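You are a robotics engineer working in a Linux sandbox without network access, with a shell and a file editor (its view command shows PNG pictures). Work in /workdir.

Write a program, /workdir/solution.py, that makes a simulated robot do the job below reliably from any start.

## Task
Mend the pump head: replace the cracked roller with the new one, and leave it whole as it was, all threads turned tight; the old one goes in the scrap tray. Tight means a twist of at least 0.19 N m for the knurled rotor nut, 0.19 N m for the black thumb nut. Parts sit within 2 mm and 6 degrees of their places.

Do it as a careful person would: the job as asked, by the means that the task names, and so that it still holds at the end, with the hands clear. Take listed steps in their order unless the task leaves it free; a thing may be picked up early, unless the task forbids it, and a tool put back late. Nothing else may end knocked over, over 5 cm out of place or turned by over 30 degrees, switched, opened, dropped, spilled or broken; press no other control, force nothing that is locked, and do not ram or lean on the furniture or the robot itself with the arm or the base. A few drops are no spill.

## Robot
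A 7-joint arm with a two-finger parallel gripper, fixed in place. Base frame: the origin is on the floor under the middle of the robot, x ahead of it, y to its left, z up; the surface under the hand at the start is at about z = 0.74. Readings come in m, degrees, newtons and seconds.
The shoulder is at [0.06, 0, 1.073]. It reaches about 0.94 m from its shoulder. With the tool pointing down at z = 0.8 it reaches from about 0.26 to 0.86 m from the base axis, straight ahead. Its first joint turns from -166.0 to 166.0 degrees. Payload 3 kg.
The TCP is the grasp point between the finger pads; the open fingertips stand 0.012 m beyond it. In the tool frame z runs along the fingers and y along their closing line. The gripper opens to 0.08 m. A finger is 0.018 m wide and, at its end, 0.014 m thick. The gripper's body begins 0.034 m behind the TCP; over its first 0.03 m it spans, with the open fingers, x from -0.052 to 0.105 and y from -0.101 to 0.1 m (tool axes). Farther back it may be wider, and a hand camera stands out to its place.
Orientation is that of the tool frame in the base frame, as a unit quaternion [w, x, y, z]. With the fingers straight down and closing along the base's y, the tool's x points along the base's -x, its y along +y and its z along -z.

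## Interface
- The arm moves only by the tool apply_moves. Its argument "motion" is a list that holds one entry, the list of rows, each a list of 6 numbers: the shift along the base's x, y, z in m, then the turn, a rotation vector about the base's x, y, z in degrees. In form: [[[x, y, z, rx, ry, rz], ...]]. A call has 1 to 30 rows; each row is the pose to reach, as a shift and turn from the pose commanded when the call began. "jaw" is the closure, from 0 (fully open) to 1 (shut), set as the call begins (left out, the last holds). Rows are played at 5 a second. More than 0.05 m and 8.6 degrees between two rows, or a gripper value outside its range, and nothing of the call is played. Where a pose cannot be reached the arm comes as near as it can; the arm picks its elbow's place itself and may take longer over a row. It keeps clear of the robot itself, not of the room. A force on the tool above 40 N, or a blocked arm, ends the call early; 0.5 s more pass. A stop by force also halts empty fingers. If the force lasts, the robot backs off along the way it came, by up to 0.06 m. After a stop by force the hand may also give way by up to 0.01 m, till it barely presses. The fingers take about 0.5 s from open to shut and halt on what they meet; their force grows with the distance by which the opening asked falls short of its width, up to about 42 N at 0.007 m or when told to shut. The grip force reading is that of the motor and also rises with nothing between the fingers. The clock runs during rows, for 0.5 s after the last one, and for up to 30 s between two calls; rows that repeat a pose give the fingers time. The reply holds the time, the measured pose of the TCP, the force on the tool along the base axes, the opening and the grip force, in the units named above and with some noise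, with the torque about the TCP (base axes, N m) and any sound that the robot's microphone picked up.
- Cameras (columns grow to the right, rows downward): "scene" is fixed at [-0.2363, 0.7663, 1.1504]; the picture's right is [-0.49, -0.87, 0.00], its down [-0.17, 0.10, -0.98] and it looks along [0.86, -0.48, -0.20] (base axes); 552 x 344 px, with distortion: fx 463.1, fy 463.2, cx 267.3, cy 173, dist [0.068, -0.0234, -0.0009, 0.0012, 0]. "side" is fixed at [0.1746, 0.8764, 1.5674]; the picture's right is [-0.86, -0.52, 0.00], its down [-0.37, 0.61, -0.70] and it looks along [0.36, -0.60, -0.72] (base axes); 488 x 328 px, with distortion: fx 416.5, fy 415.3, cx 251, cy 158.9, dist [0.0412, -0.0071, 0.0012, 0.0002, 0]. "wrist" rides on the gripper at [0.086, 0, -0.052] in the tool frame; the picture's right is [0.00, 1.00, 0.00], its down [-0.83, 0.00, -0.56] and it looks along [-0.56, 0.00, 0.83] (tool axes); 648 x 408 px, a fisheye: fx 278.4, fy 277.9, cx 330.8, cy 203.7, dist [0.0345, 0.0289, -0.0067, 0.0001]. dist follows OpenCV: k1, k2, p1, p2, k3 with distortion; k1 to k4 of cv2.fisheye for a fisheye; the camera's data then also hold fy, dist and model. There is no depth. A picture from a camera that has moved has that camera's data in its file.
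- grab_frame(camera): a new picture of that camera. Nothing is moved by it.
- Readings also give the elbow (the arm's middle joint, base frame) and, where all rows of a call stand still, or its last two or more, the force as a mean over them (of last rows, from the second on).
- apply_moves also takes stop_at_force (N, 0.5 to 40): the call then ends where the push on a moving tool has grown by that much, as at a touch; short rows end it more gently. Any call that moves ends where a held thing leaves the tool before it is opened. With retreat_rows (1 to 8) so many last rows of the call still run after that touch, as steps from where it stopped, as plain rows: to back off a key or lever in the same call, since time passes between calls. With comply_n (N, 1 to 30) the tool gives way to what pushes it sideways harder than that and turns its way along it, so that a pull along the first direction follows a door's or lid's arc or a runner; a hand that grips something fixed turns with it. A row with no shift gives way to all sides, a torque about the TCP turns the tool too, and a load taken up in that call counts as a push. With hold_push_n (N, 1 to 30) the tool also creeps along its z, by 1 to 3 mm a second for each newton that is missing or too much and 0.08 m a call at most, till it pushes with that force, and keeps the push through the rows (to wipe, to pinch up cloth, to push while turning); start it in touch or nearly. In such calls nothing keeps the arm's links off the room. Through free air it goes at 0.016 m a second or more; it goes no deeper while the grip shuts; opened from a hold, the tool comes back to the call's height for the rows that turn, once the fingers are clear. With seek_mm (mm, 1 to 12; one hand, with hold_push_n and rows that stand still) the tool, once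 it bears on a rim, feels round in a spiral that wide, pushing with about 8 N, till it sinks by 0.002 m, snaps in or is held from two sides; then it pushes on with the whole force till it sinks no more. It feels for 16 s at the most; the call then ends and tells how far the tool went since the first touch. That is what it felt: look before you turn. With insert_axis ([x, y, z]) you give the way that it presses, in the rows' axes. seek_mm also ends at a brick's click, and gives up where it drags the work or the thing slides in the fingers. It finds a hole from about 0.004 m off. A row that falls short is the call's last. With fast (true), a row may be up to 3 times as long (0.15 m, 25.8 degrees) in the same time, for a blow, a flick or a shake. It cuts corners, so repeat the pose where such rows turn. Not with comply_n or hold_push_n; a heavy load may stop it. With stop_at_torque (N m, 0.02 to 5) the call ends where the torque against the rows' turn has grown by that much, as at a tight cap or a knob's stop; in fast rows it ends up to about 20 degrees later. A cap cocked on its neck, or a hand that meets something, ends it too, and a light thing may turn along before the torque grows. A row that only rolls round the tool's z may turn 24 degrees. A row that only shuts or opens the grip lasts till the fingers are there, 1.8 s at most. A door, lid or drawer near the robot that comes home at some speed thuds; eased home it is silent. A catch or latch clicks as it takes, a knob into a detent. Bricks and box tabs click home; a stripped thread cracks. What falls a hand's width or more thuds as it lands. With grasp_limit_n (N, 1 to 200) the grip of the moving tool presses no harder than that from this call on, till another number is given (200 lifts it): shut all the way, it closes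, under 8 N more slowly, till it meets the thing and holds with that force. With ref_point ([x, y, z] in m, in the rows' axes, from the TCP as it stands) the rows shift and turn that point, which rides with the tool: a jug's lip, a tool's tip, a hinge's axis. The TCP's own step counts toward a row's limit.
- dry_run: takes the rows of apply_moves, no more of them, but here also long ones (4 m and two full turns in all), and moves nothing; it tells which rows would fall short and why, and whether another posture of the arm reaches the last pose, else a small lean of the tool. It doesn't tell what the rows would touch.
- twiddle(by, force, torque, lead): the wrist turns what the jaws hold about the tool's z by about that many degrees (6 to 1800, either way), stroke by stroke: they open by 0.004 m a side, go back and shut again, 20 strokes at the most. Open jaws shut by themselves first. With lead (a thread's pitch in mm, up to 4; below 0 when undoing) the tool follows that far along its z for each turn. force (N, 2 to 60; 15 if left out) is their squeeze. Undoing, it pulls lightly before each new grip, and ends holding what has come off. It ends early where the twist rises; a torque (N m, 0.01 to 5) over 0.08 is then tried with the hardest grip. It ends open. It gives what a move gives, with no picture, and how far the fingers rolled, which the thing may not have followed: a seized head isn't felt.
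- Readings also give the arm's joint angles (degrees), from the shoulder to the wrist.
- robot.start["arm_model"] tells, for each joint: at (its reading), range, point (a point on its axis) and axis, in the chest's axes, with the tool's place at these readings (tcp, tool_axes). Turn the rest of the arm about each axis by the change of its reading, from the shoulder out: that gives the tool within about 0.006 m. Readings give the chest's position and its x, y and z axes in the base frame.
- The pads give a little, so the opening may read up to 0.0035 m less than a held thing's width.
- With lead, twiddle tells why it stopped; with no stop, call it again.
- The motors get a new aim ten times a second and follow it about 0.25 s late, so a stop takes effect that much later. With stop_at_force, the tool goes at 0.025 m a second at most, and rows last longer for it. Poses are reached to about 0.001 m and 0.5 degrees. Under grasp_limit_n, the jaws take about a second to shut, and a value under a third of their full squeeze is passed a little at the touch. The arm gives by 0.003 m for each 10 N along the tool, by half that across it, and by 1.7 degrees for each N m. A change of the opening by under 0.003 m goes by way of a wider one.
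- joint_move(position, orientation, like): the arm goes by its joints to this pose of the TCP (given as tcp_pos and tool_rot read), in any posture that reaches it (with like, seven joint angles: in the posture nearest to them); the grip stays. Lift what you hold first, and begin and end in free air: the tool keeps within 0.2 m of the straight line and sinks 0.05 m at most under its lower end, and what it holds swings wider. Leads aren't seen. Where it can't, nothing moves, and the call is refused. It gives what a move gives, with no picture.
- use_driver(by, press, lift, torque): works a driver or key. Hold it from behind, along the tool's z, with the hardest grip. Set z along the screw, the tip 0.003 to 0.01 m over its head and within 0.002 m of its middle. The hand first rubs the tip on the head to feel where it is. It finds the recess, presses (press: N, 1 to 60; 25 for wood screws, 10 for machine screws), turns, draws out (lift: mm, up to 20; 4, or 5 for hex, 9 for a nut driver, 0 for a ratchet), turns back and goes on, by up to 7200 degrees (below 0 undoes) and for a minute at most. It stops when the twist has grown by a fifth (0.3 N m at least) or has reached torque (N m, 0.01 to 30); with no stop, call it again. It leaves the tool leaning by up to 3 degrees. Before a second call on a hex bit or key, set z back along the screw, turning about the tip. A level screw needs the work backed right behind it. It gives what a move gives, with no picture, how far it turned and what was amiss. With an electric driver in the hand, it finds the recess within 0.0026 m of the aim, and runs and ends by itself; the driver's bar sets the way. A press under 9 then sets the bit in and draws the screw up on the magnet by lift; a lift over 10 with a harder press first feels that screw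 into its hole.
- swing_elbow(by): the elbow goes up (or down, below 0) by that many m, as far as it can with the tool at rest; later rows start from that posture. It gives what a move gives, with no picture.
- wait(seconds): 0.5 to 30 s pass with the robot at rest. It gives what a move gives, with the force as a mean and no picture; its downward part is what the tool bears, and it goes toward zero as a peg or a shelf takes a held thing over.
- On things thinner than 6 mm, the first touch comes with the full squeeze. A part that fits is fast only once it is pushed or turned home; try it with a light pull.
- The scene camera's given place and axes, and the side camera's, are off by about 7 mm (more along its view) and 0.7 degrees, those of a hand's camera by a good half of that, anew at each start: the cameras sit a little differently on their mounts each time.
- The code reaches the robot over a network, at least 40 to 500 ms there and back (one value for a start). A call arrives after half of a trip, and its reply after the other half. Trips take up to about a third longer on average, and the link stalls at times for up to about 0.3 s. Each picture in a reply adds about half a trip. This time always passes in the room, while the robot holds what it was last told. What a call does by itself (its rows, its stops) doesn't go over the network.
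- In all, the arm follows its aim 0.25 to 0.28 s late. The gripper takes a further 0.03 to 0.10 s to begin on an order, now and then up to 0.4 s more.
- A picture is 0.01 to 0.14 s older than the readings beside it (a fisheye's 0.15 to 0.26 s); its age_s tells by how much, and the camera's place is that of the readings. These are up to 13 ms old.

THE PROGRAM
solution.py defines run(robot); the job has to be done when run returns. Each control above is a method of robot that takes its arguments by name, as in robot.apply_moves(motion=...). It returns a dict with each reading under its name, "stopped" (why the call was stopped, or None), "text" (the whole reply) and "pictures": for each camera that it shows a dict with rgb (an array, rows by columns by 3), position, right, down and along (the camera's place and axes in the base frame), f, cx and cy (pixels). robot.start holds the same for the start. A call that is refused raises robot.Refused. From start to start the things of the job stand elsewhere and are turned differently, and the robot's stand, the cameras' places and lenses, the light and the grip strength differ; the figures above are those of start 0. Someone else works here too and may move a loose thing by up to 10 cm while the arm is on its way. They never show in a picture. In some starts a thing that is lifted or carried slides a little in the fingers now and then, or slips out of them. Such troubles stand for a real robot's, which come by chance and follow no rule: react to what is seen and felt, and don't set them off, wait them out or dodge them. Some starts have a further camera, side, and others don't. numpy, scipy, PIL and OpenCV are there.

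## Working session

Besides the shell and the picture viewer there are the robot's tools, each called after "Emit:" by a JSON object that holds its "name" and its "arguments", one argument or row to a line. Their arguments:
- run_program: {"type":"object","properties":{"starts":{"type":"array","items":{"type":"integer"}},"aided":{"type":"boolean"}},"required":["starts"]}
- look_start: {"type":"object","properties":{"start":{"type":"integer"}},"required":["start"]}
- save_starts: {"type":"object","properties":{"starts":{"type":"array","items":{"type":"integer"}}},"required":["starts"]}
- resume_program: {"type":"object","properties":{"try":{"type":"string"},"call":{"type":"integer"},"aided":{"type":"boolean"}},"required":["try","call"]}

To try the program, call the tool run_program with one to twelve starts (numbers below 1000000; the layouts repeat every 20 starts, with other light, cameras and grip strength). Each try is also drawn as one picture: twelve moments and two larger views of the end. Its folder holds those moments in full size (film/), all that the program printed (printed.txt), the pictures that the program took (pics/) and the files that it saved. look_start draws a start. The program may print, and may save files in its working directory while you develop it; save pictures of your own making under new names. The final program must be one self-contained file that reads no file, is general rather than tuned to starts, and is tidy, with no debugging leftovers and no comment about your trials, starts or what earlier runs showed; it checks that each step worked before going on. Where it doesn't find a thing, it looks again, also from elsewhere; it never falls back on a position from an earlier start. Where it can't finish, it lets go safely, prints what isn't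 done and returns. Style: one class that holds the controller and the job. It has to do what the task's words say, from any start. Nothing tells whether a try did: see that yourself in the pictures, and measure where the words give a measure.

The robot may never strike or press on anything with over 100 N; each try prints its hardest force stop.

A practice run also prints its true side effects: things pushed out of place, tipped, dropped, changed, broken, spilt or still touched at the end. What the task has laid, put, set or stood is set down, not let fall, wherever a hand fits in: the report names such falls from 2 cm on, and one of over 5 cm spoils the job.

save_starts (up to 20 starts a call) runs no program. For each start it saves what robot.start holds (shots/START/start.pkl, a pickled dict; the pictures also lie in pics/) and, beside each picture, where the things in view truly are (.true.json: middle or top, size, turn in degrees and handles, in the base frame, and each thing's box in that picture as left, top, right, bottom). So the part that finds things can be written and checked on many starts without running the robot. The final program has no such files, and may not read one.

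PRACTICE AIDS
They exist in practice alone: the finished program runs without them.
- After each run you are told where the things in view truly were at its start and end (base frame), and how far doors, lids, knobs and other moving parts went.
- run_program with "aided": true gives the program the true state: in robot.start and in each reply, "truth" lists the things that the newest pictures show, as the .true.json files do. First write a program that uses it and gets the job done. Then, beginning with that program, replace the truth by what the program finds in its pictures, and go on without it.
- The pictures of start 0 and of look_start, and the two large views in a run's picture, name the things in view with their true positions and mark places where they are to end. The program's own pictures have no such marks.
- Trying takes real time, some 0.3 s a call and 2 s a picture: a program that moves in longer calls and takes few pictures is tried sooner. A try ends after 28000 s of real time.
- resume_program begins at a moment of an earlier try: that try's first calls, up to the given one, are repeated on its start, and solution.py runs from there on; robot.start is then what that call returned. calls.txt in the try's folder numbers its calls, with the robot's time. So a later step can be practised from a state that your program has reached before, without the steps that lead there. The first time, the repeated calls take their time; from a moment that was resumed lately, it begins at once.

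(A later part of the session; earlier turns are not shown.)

View /workdir/tmp/m_side0.png

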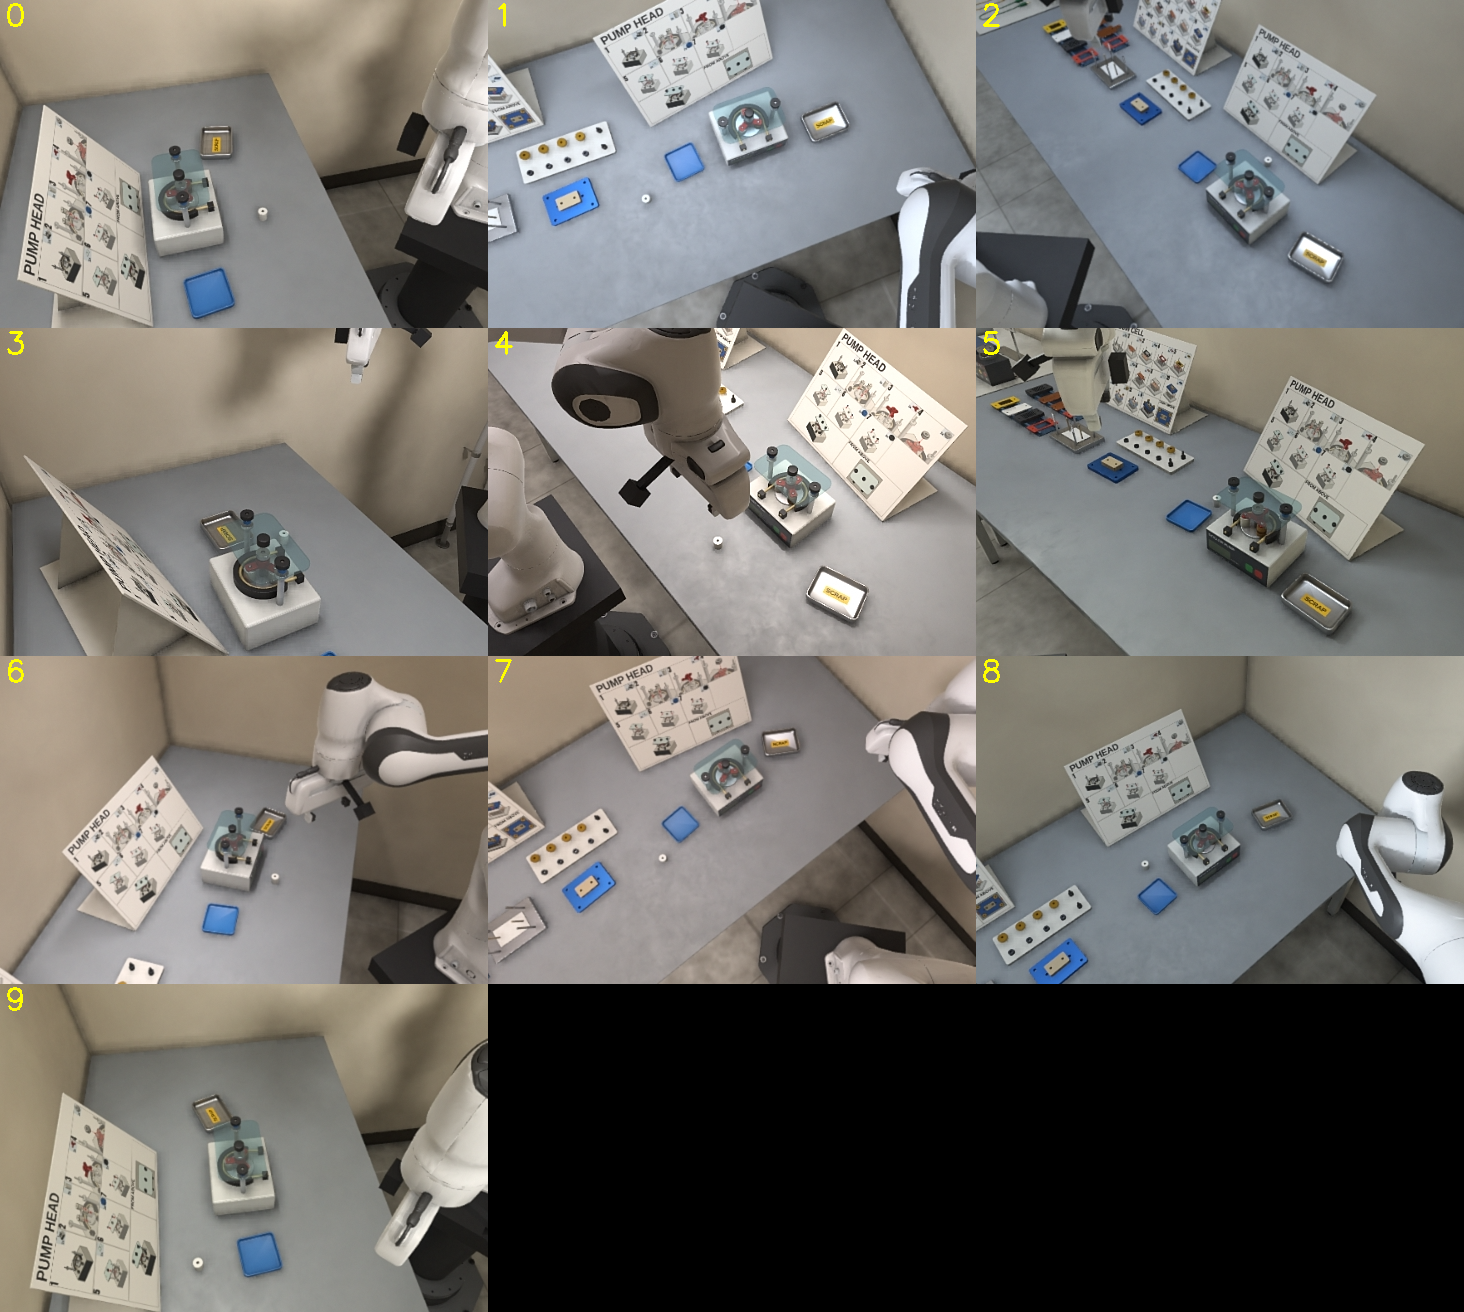

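View /workdir/tmp/m_side1.png

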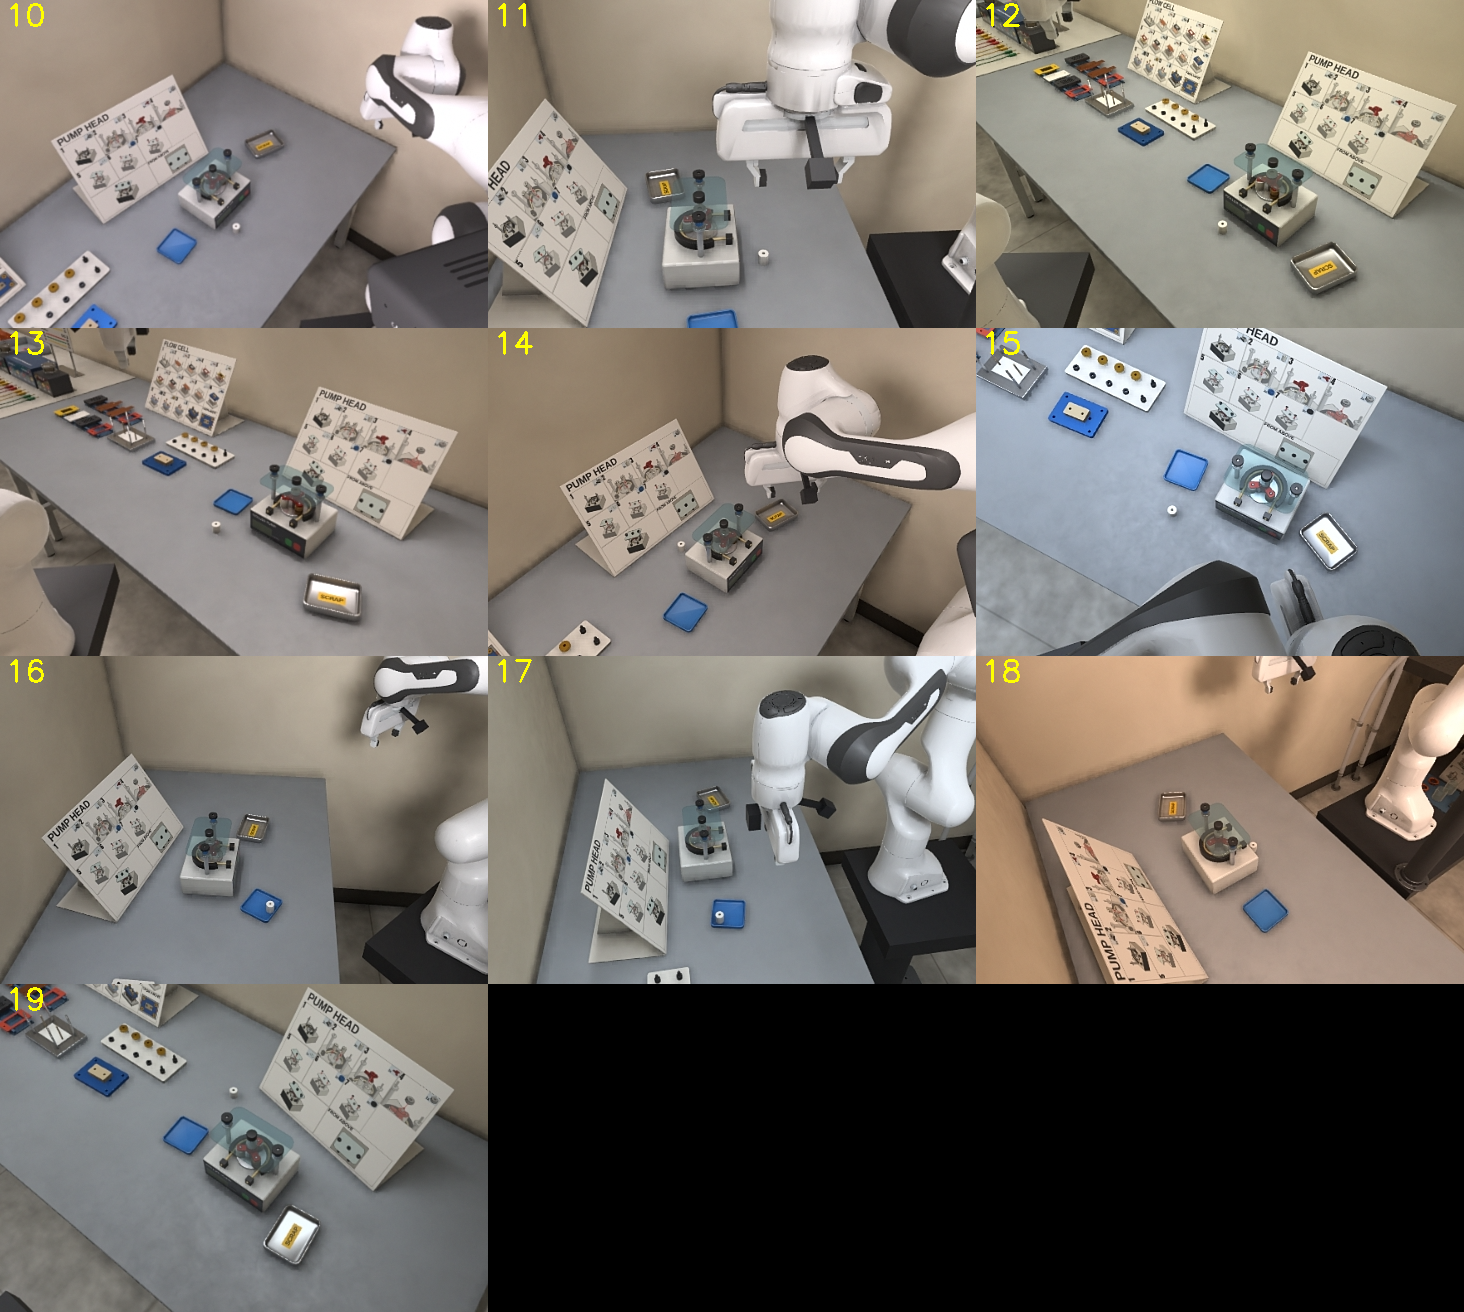

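View /workdir/tmp/m_scene0.png

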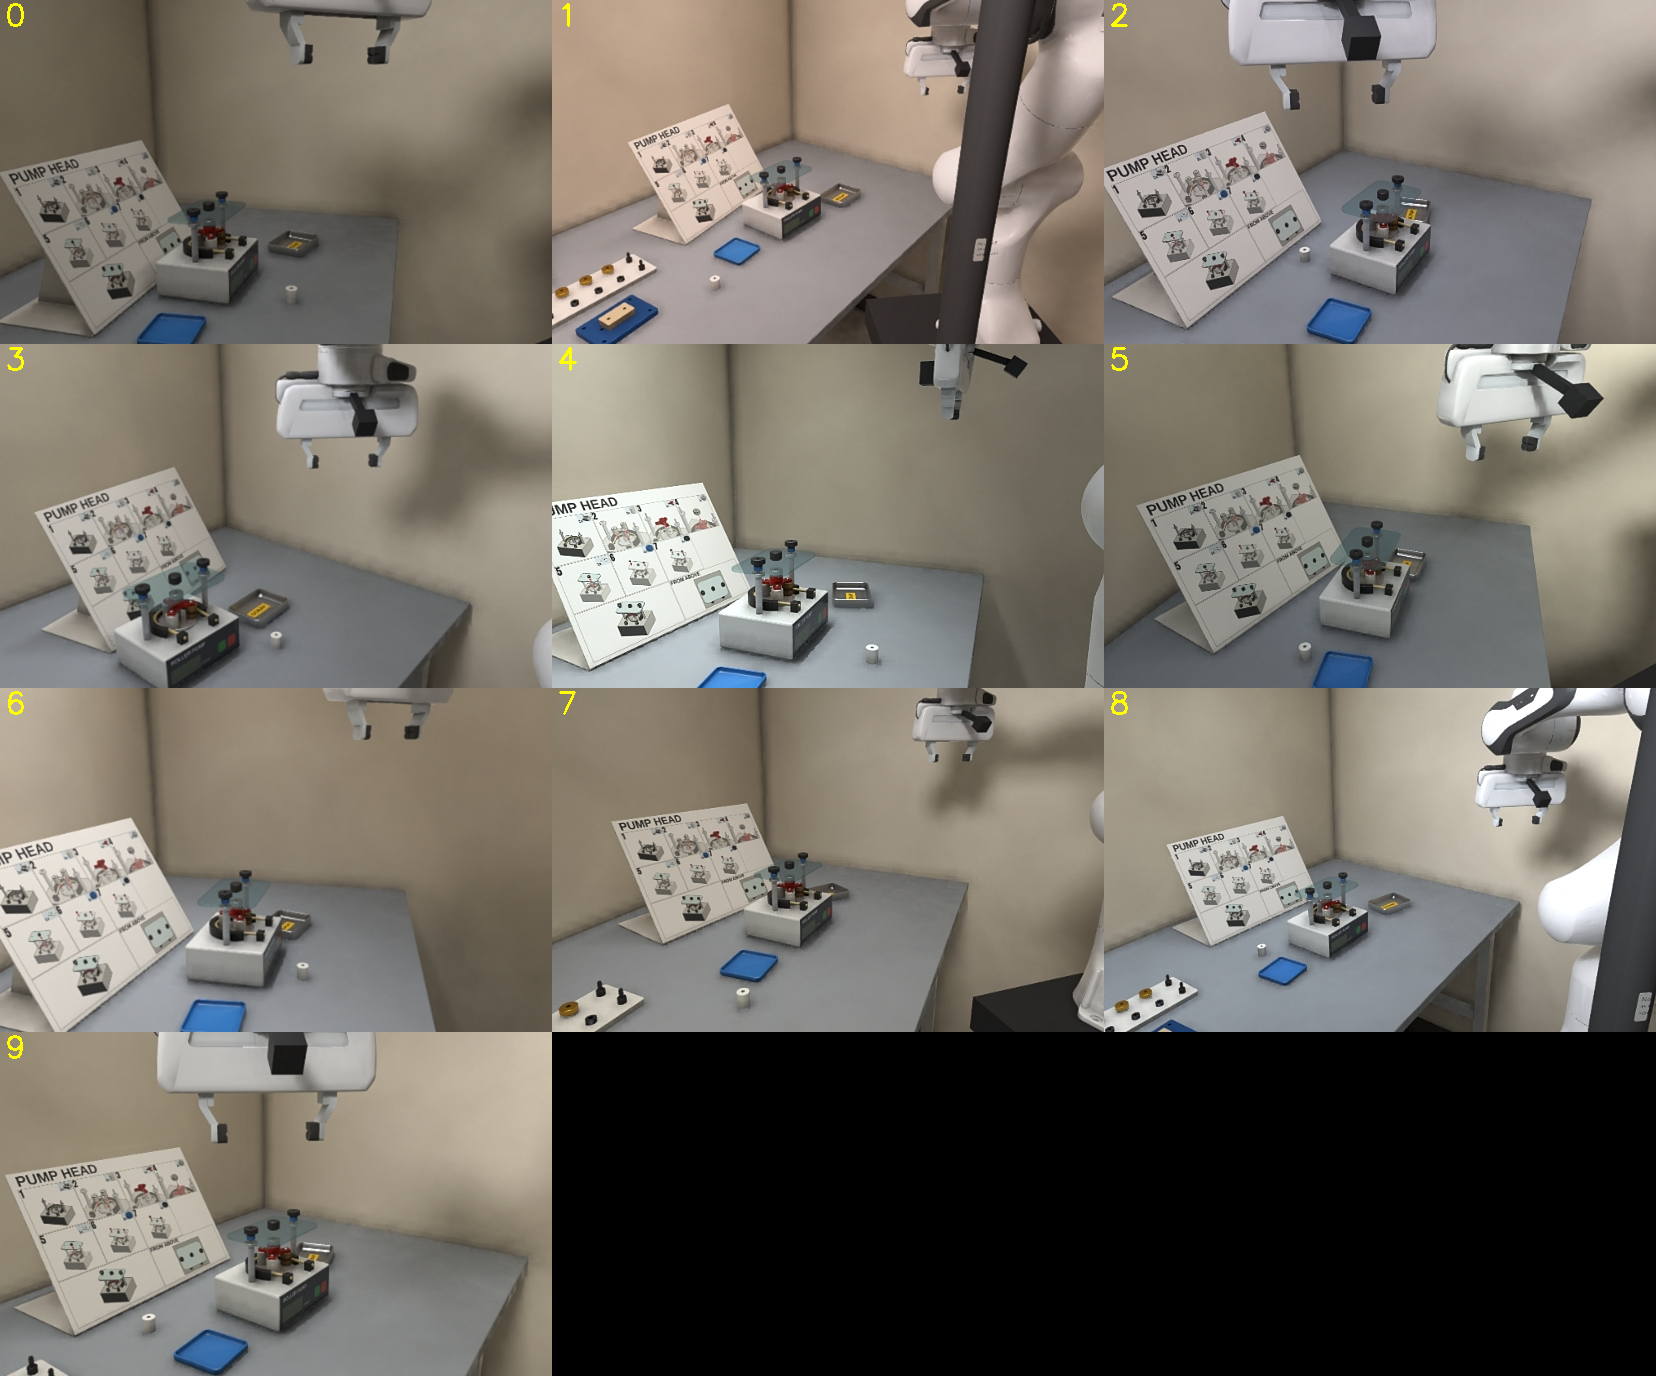

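View /workdir/tmp/m_scene1.png

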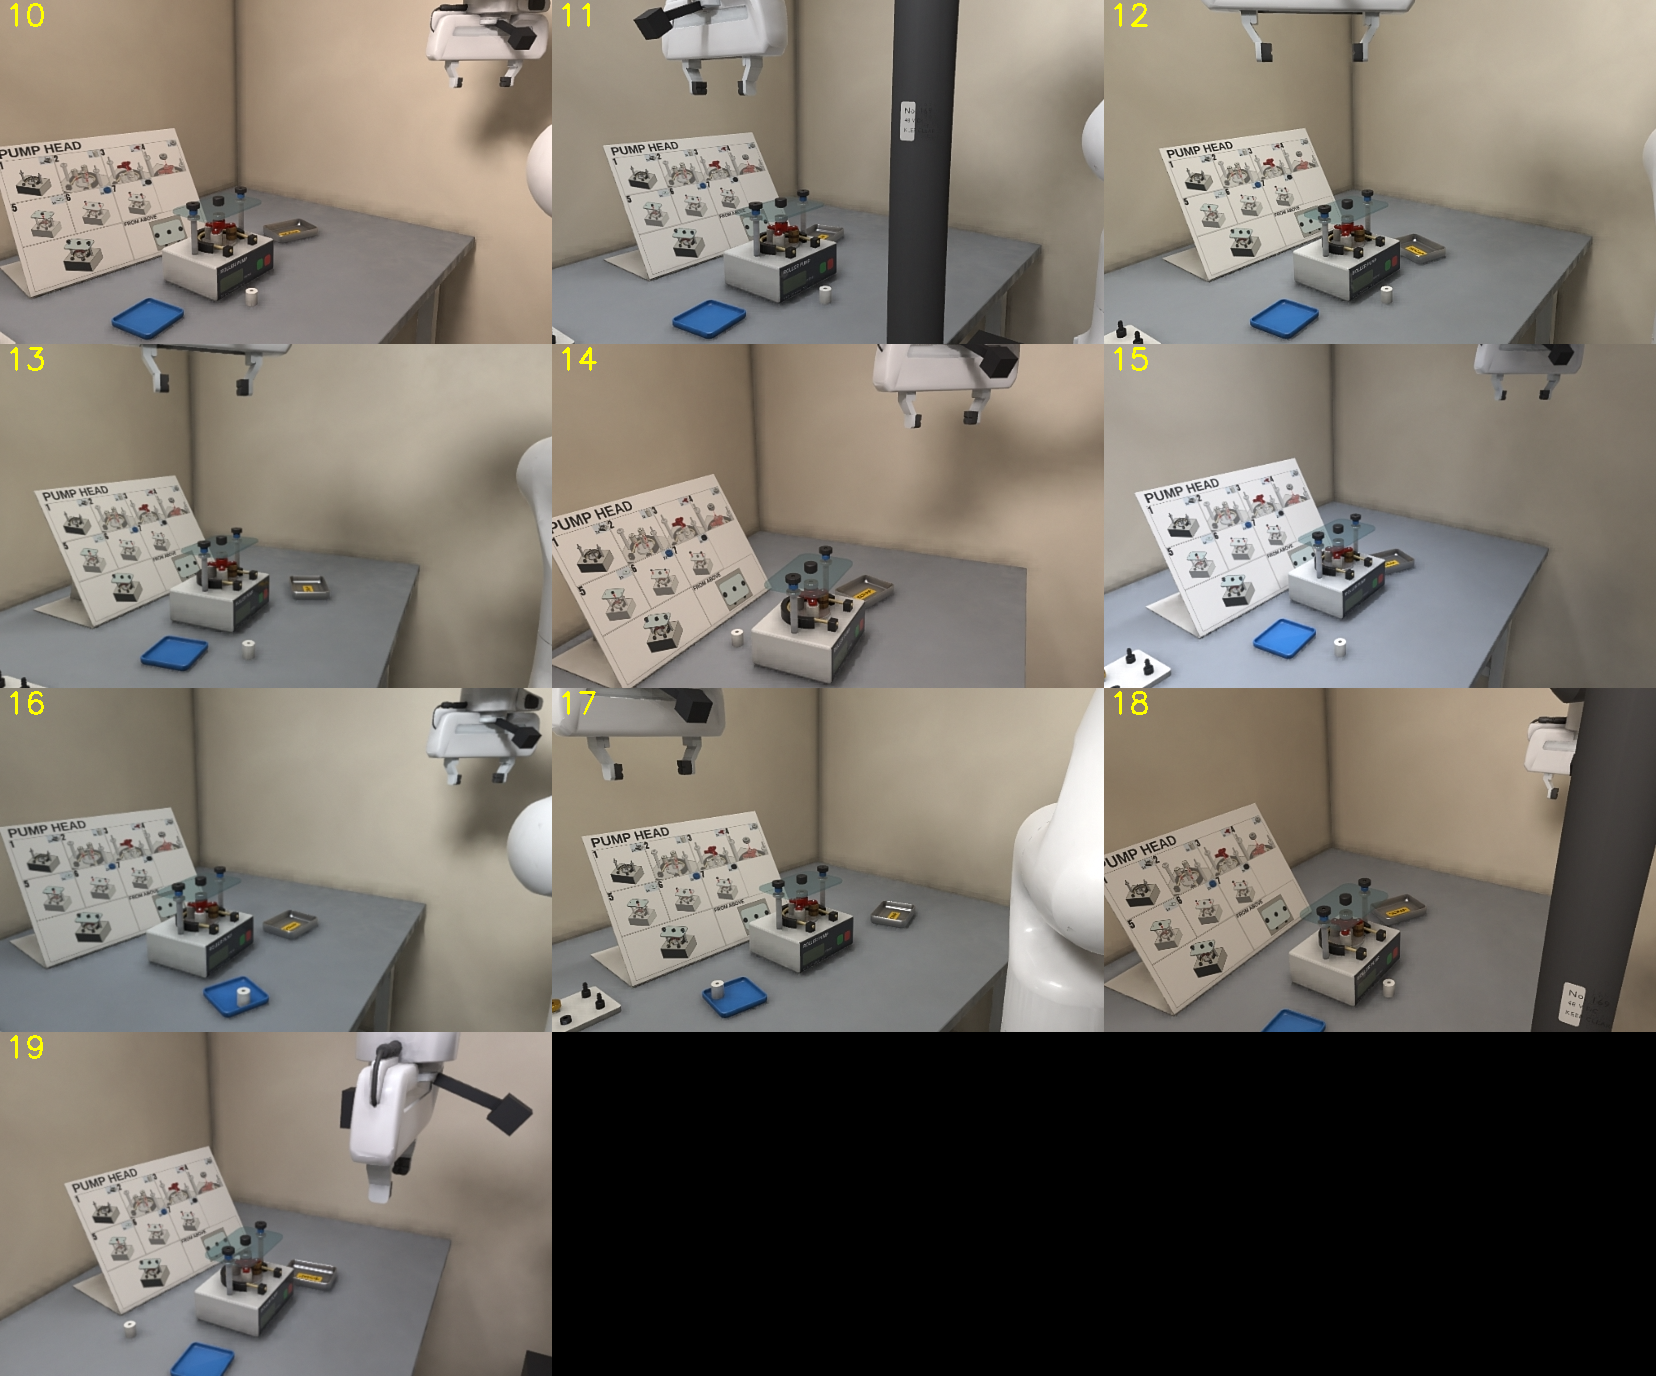

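```bash
cd /workdir; python3 -c "
import json,pickle,numpy as np
for i in range(20):
    s=pickle.load(open(f'shots/{i}/start.pkl','rb'))
    T={}
    for c in s['pictures']:
        for t in json.load(open(f'shots/{i}/pics/000_{c}.true.json'))['things']:
            T[(t['name'],tuple(t.get('centre',t.get('top'))))]=t
    cov=[t for t in T.values() if t['name']=='pump cover'][0]
    o=np.array(cov['centre'][:2]);a=np.radians(cov['yaw']);R=np.array([[np.cos(a),np.sin(a)],[-np.sin(a),np.cos(a)]])
    f=lambda p:np.round(R@(np.array(p[:2])-o),3).tolist()
    print(i,'base',f([0,0]),'tcp',f(s['tcp_pos']),[(k[0],f(k[1])) for k in T if k[0] in('cracked roller','scrap','spares dish') or (k[0]=='roller' and k[1][2]<.8)])
"
cat > solution.py <<'EOF'
import numpy as np, os, sys
from scipy.spatial.transform import Rotation as Rot

def quat(q): return Rot.from_quat([q[1],q[2],q[3],q[0]])
def down(yaw):
    c,s=np.cos(np.radians(yaw)),np.sin(np.radians(yaw))
    return Rot.from_matrix(np.array([[c,s,0],[s,-c,0],[0,0,-1]]))

def run(robot):
    print(os.getcwd(), os.listdir('.'), os.path.exists('/workdir/shots'), [a for a in dir(robot) if not a.startswith('_')])
    st=robot.start
    print(st.keys()); print(st['truth'])
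    T=st['truth']
    if isinstance(T,dict): T=T['things']
    cov=[t for t in T if t['name']=='pump cover'][0]
    o=np.array(cov['centre'][:2]); yaw=cov['yaw']; a=np.radians(yaw)
    U=np.array([np.cos(a),np.sin(a)]);V=np.array([-np.sin(a),np.cos(a)])
    S={'r':st}
    def go(u,v,z,y,jaw=None):
        r=S['r']; p=np.array(r['tcp_pos']); R=quat(r['tool_rot'])
        tgt=np.r_[o+u*U+v*V,z]; d=tgt-p; w=(down(yaw+y)*R.inv()).as_rotvec(degrees=True)
        n=int(max(np.linalg.norm(d)/0.03,np.linalg.norm(w)/8,1))+1
        rows=[np.r_[d,w]*(i+1)/n for i in range(n)]+[np.r_[d,w]]
        kw={} if jaw is None else {'jaw':jaw}
        r=robot.apply_moves(motion=[[list(map(float,x)) for x in rows]],**kw); S['r']=r
        print('go',np.round(tgt,4),y,'->',r['tcp_pos'],r['tool_rot'],r['joint angles'],r['stopped'],list(r['pictures']),r['time_s'])
        return r
    r=go(0,-0.05,1.1,-90); print(r['text'])
    g=robot.grab_frame(camera='wrist'); print(g.keys(), g['text'])
    for (u,v,z,y) in [(0,0,1.0,-90),(0,0,0.95,-90),(0,-0.05,0.94,-90),(0.069,0,0.94,-90),(0,0.03,0.95,-90),(0,0,0.95,-45),(0,0,0.95,0),(0,0,0.95,-135),(0,0,0.95,-180),(0,0,1.0,-90),(0,-0.12,0.95,-90),(0,-0.14,0.86,-90)]:
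        go(u,v,z,y); robot.grab_frame(camera='wrist')
    robot.grab_frame(camera='scene');robot.grab_frame(camera='side')
EOF
```

```text
0 base [-0.12, -0.75] tcp [-0.343, -0.306] [('roller', [-0.037, -0.178]), ('cracked roller', [0.023, -0.013]), ('scrap', [0.24, -0.117])]
1 base [-0.12, -0.65] tcp [0.212, -0.358] [('roller', [-0.329, -0.084]), ('cracked roller', [0.023, -0.013]), ('scrap', [0.219, -0.052])]
2 base [-0.17, -0.65] tcp [-0.351, -0.12] [('roller', [-0.069, 0.151]), ('cracked roller', [0.023, -0.013]), ('scrap', [0.223, 0.031])]
3 base [-0.07, -0.699] tcp [0.128, -0.262] [('roller', [0.139, -0.124]), ('cracked roller', [0.023, -0.013]), ('scrap', [0.214, -0.012])]
4 base [-0.22, -0.6] tcp [0.065, -0.301] [('roller', [-0.032, -0.2]), ('cracked roller', [0.022, -0.013]), ('scrap', [0.24, -0.075])]
5 base [-0.07, -0.699] tcp [-0.154, -0.234] [('roller', [-0.178, 0.064]), ('cracked roller', [0.023, -0.013]), ('scrap', [0.187, -0.042])]
6 base [-0.17, -0.7] tcp [-0.158, -0.263] [('roller', [-0.03, -0.136]), ('cracked roller', [0.023, -0.013]), ('scrap', [0.196, -0.063])]
7 base [-0.07, -0.699] tcp [0.242, -0.31] [('roller', [-0.303, -0.079]), ('cracked roller', [0.023, -0.013]), ('scrap', [0.232, 0.011])]
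8 base [-0.17, -0.75] tcp [0.157, -0.448] [('roller', [-0.17, 0.088]), ('cracked roller', [0.022, -0.013]), ('scrap', [0.275, -0.026])]
9 base [-0.07, -0.699] tcp [-0.311, -0.213] [('roller', [-0.208, 0.12]), ('cracked roller', [0.023, -0.013]), ('scrap', [0.238, 0.056]), ('spares dish', [-0.2, -0.019])]
10 base [-0.12, -0.7] tcp [0.256, -0.405] [('roller', [-0.049, -0.124]), ('cracked roller', [0.023, -0.013]), ('scrap', [0.281, 0.016])]
11 base [-0.12, -0.6] tcp [-0.253, -0.133] [('roller', [-0.026, -0.13]), ('cracked roller', [0.023, -0.013]), ('scrap', [0.252, 0.095]), ('spares dish', [-0.2, -0.02])]
12 base [-0.17, -0.65] tcp [-0.354, -0.254] [('roller', [-0.039, -0.125]), ('cracked roller', [0.023, -0.013]), ('scrap', [0.195, -0.049])]
13 base [-0.22, -0.65] tcp [-0.351, -0.183] [('roller', [-0.151, -0.139]), ('cracked roller', [0.023, -0.013]), ('scrap', [0.199, -0.131])]
14 base [-0.12, -0.65] tcp [-0.032, -0.214] [('roller', [-0.04, 0.135]), ('cracked roller', [0.023, -0.013]), ('scrap', [0.242, -0.024])]
15 base [-0.17, -0.75] tcp [0.177, -0.315] [('roller', [-0.175, -0.132]), ('cracked roller', [0.022, -0.013]), ('scrap', [0.187, -0.025])]
16 base [-0.17, -0.7] tcp [0.207, -0.474] [('roller', [-0.127, -0.182]), ('cracked roller', [0.023, -0.013]), ('scrap', [0.211, -0.105])]
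17 base [-0.17, -0.6] tcp [-0.386, -0.117] [('roller', [-0.241, -0.017]), ('cracked roller', [0.023, -0.013]), ('scrap', [0.282, -0.058])]
18 base [-0.17, -0.6] tcp [0.218, -0.352] [('roller', [-0.02, -0.107]), ('cracked roller', [0.023, -0.013]), ('scrap', [0.264, 0.023])]
19 base [-0.02, -0.7] tcp [-0.303, -0.342] [('roller', [-0.187, 0.161]), ('cracked roller', [0.022, -0.013]), ('scrap', [0.173, -0.078])]
```

Emit:
{"name": "run_program", "arguments": {
  "starts": [3],
  "aided": true
}}

```text
start 3: the program ran to its end; ended at 40 s after 28 calls; force stops 0; side effects: none; picture: runs/002_start3/film.png
truly, at the start (base frame, m): roller middle [0.563, 0.464, 0.831], turned -45.0 degrees; roller middle [0.519, 0.452, 0.831], turned -45.0 degrees; roller middle [0.555, 0.259, 0.753], turned 39.0 degrees; rotor plate middle [0.548, 0.449, 0.853], turned -45.0 degrees; pump cover middle [0.544, 0.445, 0.899], turned -45.0 degrees; nylon spacer middle [0.496, 0.494, 0.897], turned -45.0 degrees; nylon spacer middle [0.593, 0.397, 0.897], turned -45.0 degrees; knurled rotor nut middle [0.544, 0.445, 0.868], turned -45.0 degrees; black thumb nut middle [0.496, 0.494, 0.907], turned -45.0 degrees; black thumb nut middle [0.593, 0.397, 0.907], turned -45.0 degrees; cracked roller middle [0.551, 0.42, 0.831], turned -45.0 degrees; scrap top [0.687, 0.285, 0.744], turned -41.0 degrees
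truly, at the end (base frame, m): roller middle [0.563, 0.464, 0.831], turned -45.0 degrees; roller middle [0.519, 0.452, 0.831], turned -45.0 degrees; roller middle [0.555, 0.259, 0.753], turned 39.0 degrees; rotor plate middle [0.548, 0.449, 0.853], turned -45.0 degrees; pump cover middle [0.544, 0.445, 0.899], turned -45.0 degrees; nylon spacer middle [0.496, 0.494, 0.897], turned -45.0 degrees; nylon spacer middle [0.593, 0.397, 0.897], turned -45.0 degrees; knurled rotor nut middle [0.544, 0.445, 0.868], turned -45.0 degrees; black thumb nut middle [0.496, 0.494, 0.907], turned -45.0 degrees; black thumb nut middle [0.593, 0.397, 0.907], turned -45.0 degrees; cracked roller middle [0.551, 0.42, 0.831], turned -45.0 degrees; scrap top [0.687, 0.285, 0.744], turned -41.0 degrees; roller pump middle [0.544, 0.445, 0.826], turned -45.0 degrees; spares dish middle [0.389, 0.573, 0.746], turned -39.0 degrees; scrap tray middle [0.687, 0.285, 0.751], turned -41.0 degrees; pump leaflet middle [0.788, 0.548, 0.873], turned -32.0 degrees
022, 0.022, 0.026], 'yaw': -45.0, 'tilt': 0, 'foot_top_z': [0.818, 0.844]}, {'name': 'scrap', 'top': [0.687, 0.285, 0.744], 'size': [0.114, 0.084], 'yaw': -41.0}]
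go [0.5086 0.4096 1.1   ] -90 -> [0.509, 0.41, 1.1004] [-0.002, -0.384, 0.923, -0.001] [32.3, 9.6, 10.9, 101.9, -1.9, 68.9, -1.5] None [] 2.8
time_s: 2.8
tcp_pos: [0.509, 0.41, 1.1004]
tool_rot: [-0.002, -0.384, 0.923, -0.001]
ft_force: [0.4, 0.1, -0.8]
moment: [-0.02, 0.02, 0.0]
grip_width: 0.0801
grasp_force: 0.1
joint angles: [32.3, 9.6, 10.9, 101.9, -1.9, 68.9, -1.5]
elbow: [0.1615, 0.0855, 1.3703]
joints allow a turn about the tool's z of: [120.0, -210.0]
chest position: [0.0, -0.0, 1.0727]
chest axes: [[1.0, 0.0001, 0.0], [-0.0001, 1.0, 0.0], [0.0, 0.0, 1.0]]
dict_keys(['stopped', 'text', 'taken', 'truth', 'pictures']) taken
go [0.544 0.445 1.   ] -90 -> [0.5423, 0.4452, 0.9996] [0.004, -0.38, 0.925, 0.001] [33.4, 22.6, 10.6, 98.9, -4.8, 58.6, 1.0] None [] 5.3
go [0.544 0.445 0.95 ] -90 -> [0.5441, 0.4451, 0.9496] [-0.003, -0.384, 0.923, -0.001] [33.5, 26.6, 10.3, 100.4, -5.7, 53.9, 0.9] None [] 7.5
go [0.5086 0.4096 0.94  ] -90 -> [0.5092, 0.4092, 0.9405] [0.003, -0.384, 0.924, 0.0] [32.2, 19.1, 10.7, 113.7, -4.8, 47.3, 0.4] None [] 9.7
go [0.5928 0.3962 0.94  ] -90 -> [0.5937, 0.3955, 0.9393] [-0.002, -0.381, 0.925, 0.002] [28.7, 28.3, 8.9, 99.2, -4.9, 53.0, -5.3] None [] 12.0
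go [0.5652 0.4662 0.95  ] -90 -> [0.5648, 0.4666, 0.9504] [-0.001, -0.384, 0.923, 0.001] [34.1, 31.5, 10.3, 92.4, -6.2, 56.7, 1.2] None [] 14.4
go [0.544 0.445 0.95 ] -45 -> [0.5443, 0.4451, 0.9504] [0.004, -0.706, 0.708, -0.001] [26.7, 26.9, 18.0, 101.0, -10.2, 53.2, -40.9] None [] 17.3
go [0.544 0.445 0.95 ] 0 -> [0.5439, 0.4445, 0.9498] [0.001, 0.925, -0.381, 0.0] [21.9, 28.0, 23.5, 100.6, -13.5, 54.3, -84.3] None [] 20.3
go [0.544 0.445 0.95 ] -135 -> [0.5441, 0.4455, 0.9502] [-0.001, 0.002, 1.0, 0.003] [39.8, 26.0, 3.1, 100.8, -1.4, 53.1, 43.6] None [] 25.4
go [0.544 0.445 0.95 ] -180 -> [0.544, 0.4448, 0.9501] [-0.001, 0.383, 0.924, 0.0] [45.8, 26.0, -3.6, 100.8, 2.1, 53.3, 86.3] None [] 28.4
go [0.544 0.445 1.   ] -90 -> [0.5442, 0.445, 0.9995] [0.001, -0.383, 0.924, -0.002] [33.8, 22.9, 10.1, 98.2, -4.8, 59.2, 0.6] None [] 32.6
go [0.4591 0.3601 0.95  ] -90 -> [0.4587, 0.3594, 0.949] [0.001, -0.382, 0.924, -0.002] [31.5, 7.6, 10.7, 128.6, -2.3, 43.9, -1.2] None [] 35.3
go [0.445 0.346 0.86 ] -90 -> [0.4448, 0.3468, 0.8616] [0.001, -0.382, 0.924, 0.002] [31.6, 15.4, 10.0, 134.1, -4.9, 30.6, 0.5] None [] 37.9
```

```bash
cd /workdir; ls runs runs/002_start3 runs/002_start3/*; head -c 700 runs/002_start3/printed.txt; head -8 runs/002_start3/calls.txt; cat runs/002_start3/pics/002_wrist.json
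```

```text
runs/002_start3/calls.txt
runs/002_start3/film.png
runs/002_start3/printed.txt
runs/002_start3/solution.py

runs:
002_start3

runs/002_start3:
calls.txt
film
film.png
pics
printed.txt
solution.py

runs/002_start3/film:
00_0s.png
01_6s.png
02_6s.png
03_12s.png
04_18s.png
05_26s.png
06_26s.png
07_33s.png
08_38s.png
09_39s.png
10_39s.png
11_40s.png

runs/002_start3/pics:
000_scene.json
000_scene.png
000_side.json
000_side.png
000_wrist.json
000_wrist.png
002_wrist.json
002_wrist.png
005_wrist.json
005_wrist.png
007_wrist.json
007_wrist.png
009_wrist.json
009_wrist.png
012_wrist.json
012_wrist.png
014_wrist.json
014_wrist.png
017_wrist.json
017_wrist.png
019_wrist.json
019_wrist.png
022_wrist.json
022_wrist.png
024_wrist.json
024_wrist.png
027_wrist.json
027_wrist.png
029_wrist.json
029_wrist.png
032_wrist.json
032_wrist.png
033_scene.json
033_scene.png
034_side.json
034_side.png
/workdir/runs/002_start3 ['.link', 'solution.py', 'printed.txt', 'pics'] True ['Refused', 'start']
dict_keys(['stopped', 'text', 'time_s', 'tcp_pos', 'tool_rot', 'ft_force', 'moment', 'grip_width', 'grasp_force', 'joint angles', 'elbow', 'chest position', 'chest axes', 'truth', 'pictures', 'arm_model'])
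[{'name': 'roller', 'centre': [0.563, 0.464, 0.831], 'size': [0.022, 0.022, 0.026], 'yaw': -45.0, 'tilt': 0, 'foot_top_z': [0.818, 0.844]}, {'name': 'roller', 'centre': [0.519, 0.452, 0.831], 'size': [0.022, 0.022, 0.026], 'yaw': -45.0, 'tilt': 0, 'foot_top_z': [0.818, 0.844]}, {'name': 'roller', 'centre': [0.555, 0.259, 0.753], 'size': [0.022, 0.022, 0.026], 'yaw': 39.0, 'tilt': 0, 'foot_top1 2.8 s apply_moves
2 3.2 s grab_frame
3 5.3 s apply_moves
4 5.7 s grab_frame
5 7.5 s apply_moves
6 7.9 s grab_frame
7 9.7 s apply_moves
8 10.1 s grab_frame
{"position": [0.448, 0.3488, 1.153], "right": [-0.7099, 0.7043, 0.0007], "down": [0.584, 0.588, 0.5597], "along": [0.3938, 0.3978, -0.8287], "f": 278.4, "cx": 330.8, "cy": 203.7, "fy": 277.9, "dist": [0.0345, 0.0289, -0.0067, 0.0001], "model": "fisheye", "age_s": 0.172}
```

```bash
cd /workdir; cat > mos.py <<'EOF'
import sys,cv2,numpy as np,glob,os
# usage: mos.py out cols scale [crop x0,y0,x1,y1 | -] files...
out,cols,sc,crop=sys.argv[1],int(sys.argv[2]),float(sys.argv[3]),sys.argv[4]
ims=[]
for f in sys.argv[5:]:
    im=cv2.imread(f)
    if crop!='-':
        a=list(map(int,crop.split(',')));im=im[a[1]:a[3],a[0]:a[2]]
    im=cv2.resize(im,None,fx=sc,fy=sc,interpolation=cv2.INTER_CUBIC if sc>1 else cv2.INTER_AREA)
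    cv2.putText(im,os.path.basename(f)[:-4],(5,18),0,0.55,(0,255,255),2);ims.append(im)
H=max(i.shape[0] for i in ims);W=max(i.shape[1] for i in ims)
ims=[cv2.copyMakeBorder(i,0,H-i.shape[0],0,W-i.shape[1],0) for i in ims]
while len(ims)%cols: ims.append(ims[0]*0)
cv2.imwrite(out,np.vstack([np.hstack(ims[r:r+cols]) for r in range(0,len(ims),cols)]))
EOF
P=runs/002_start3/pics; python3 mos.py tmp/a.png 2 1.3 - $P/002_wrist.png $P/005_wrist.png $P/007_wrist.png $P/012_wrist.png $P/019_wrist.png $P/024_wrist.png; python3 mos.py tmp/b.png 2 2.5 180,100,500,340 $P/007_wrist.png $P/014_wrist.png; python3 mos.py tmp/c.png 1 2.2 - $P/032_wrist.png
```

```text
(no output)
```

View /workdir/tmp/a.png

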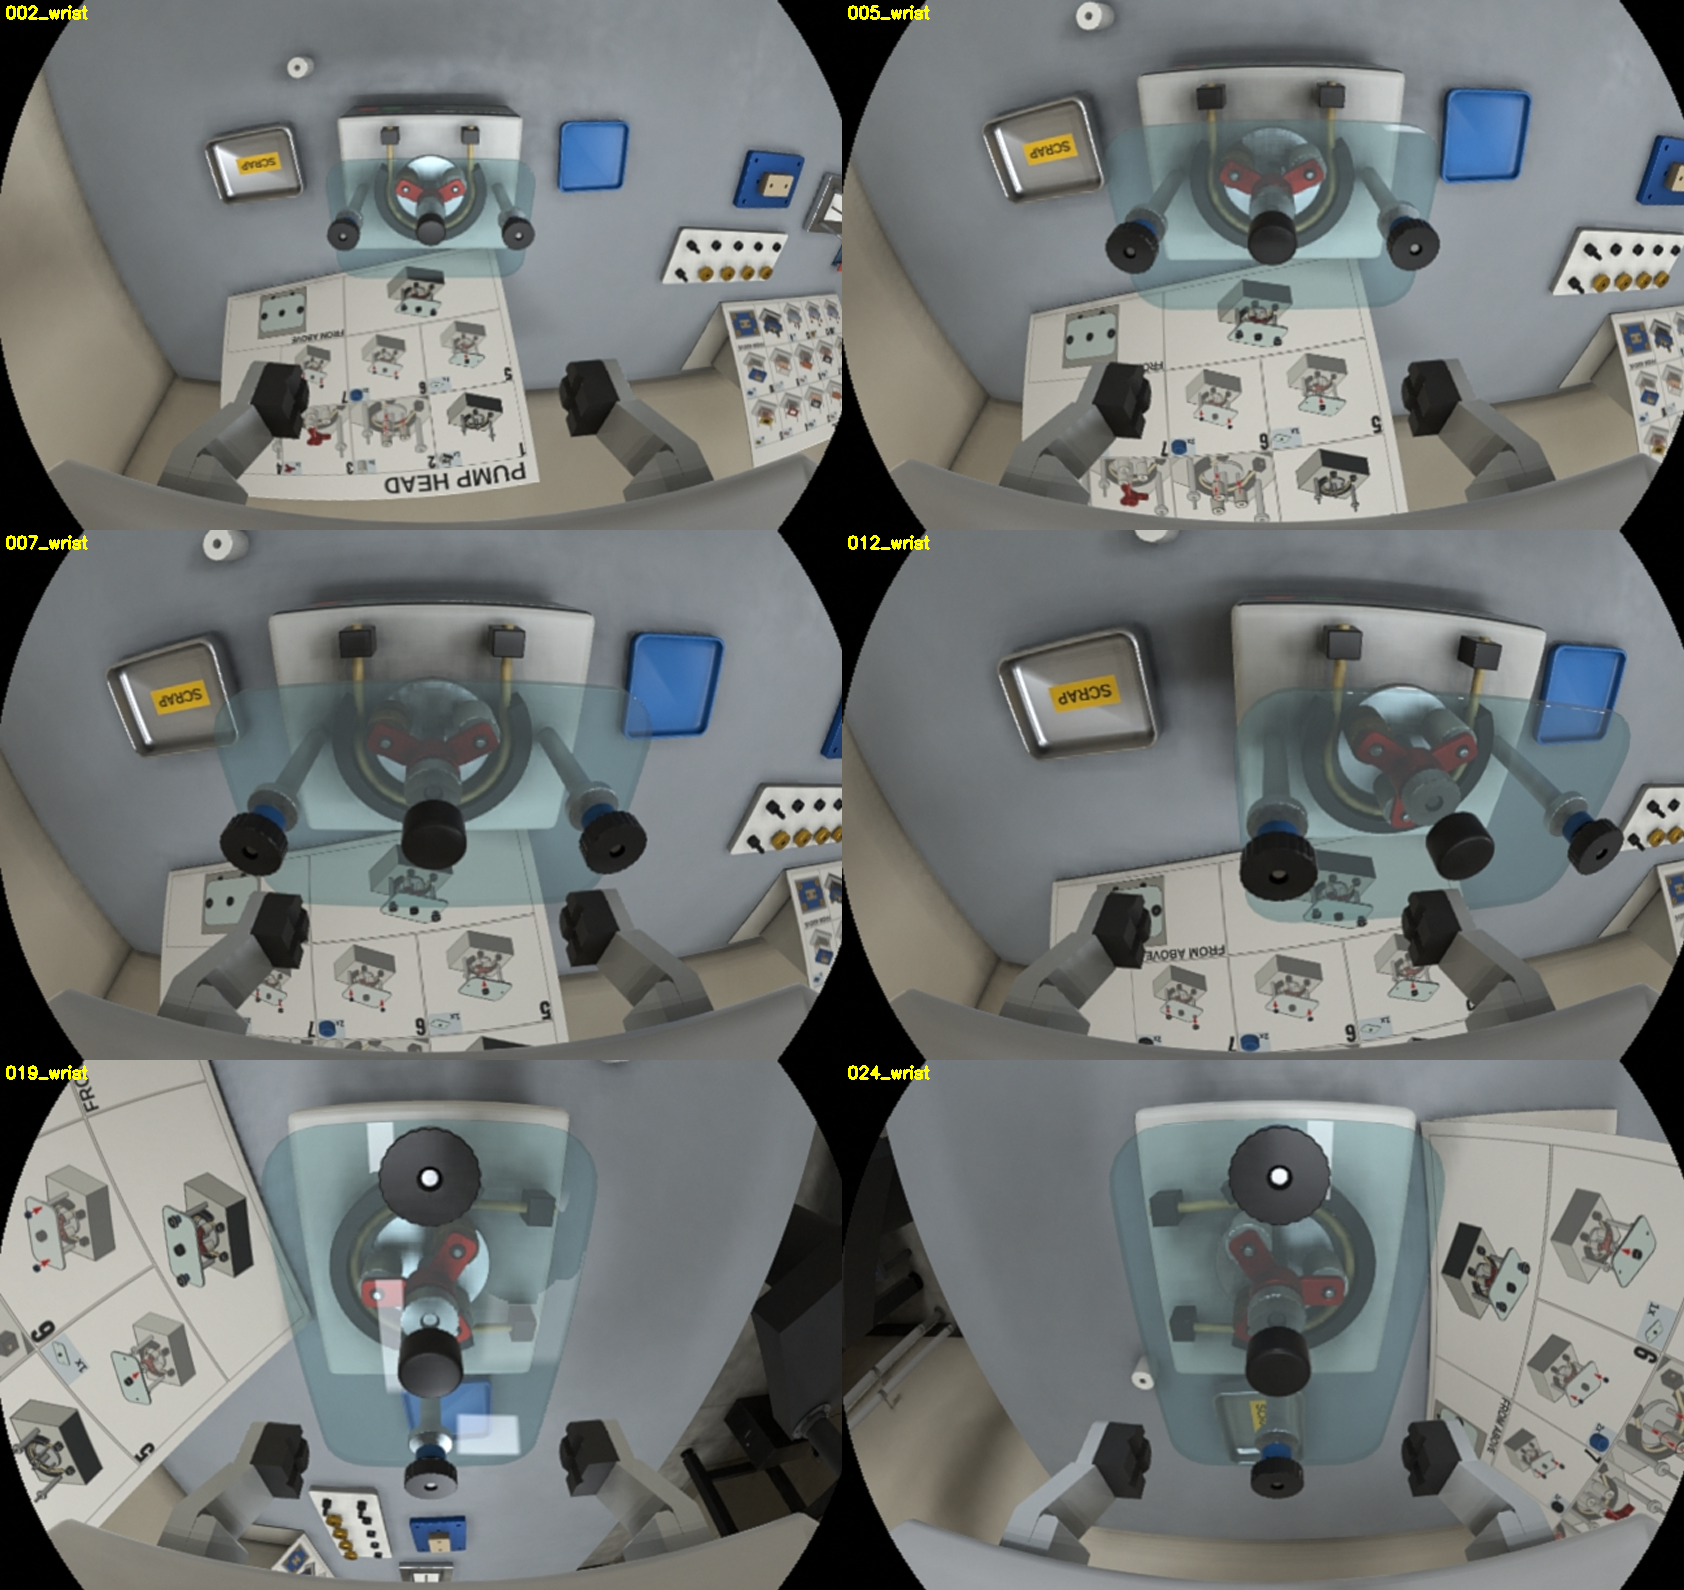

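View /workdir/tmp/b.png

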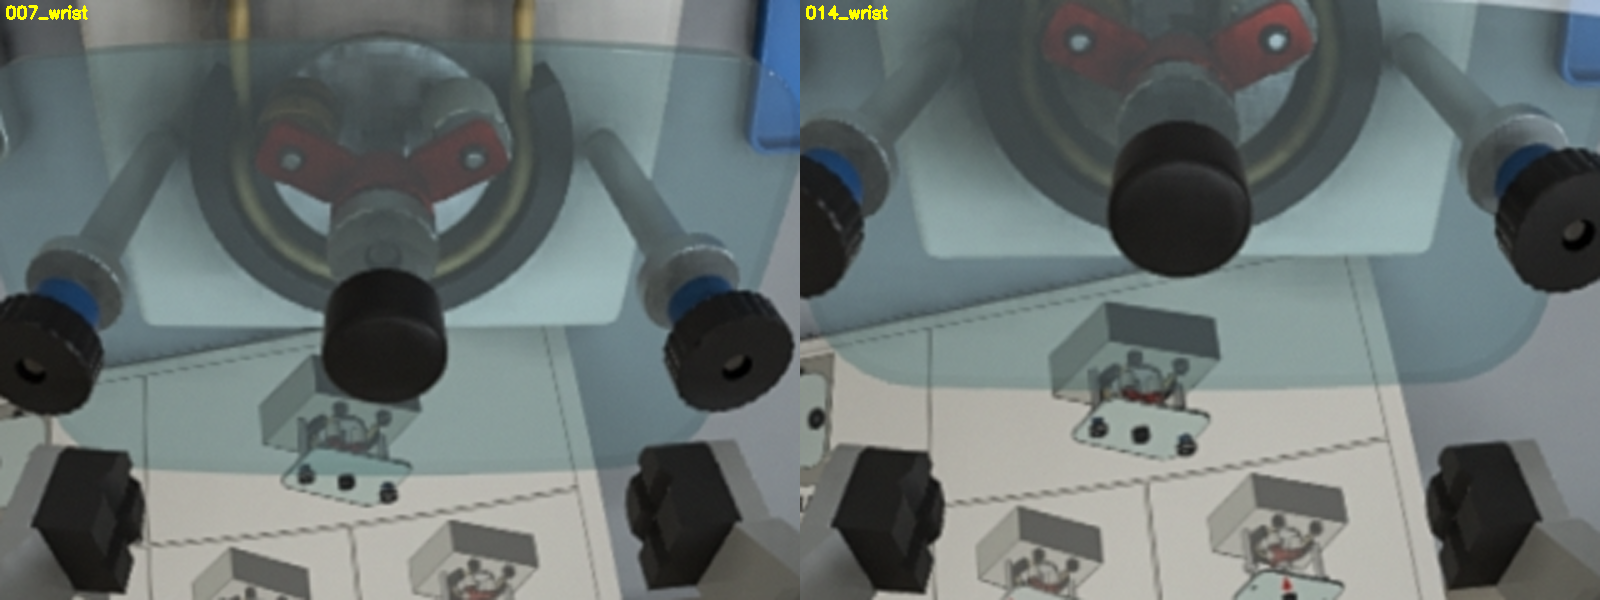

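```bash
cd /workdir; P=runs/002_start3/pics; python3 mos.py tmp/c.png 1 3.5 130,130,530,400 $P/032_wrist.png
```

```text
(no output)
```

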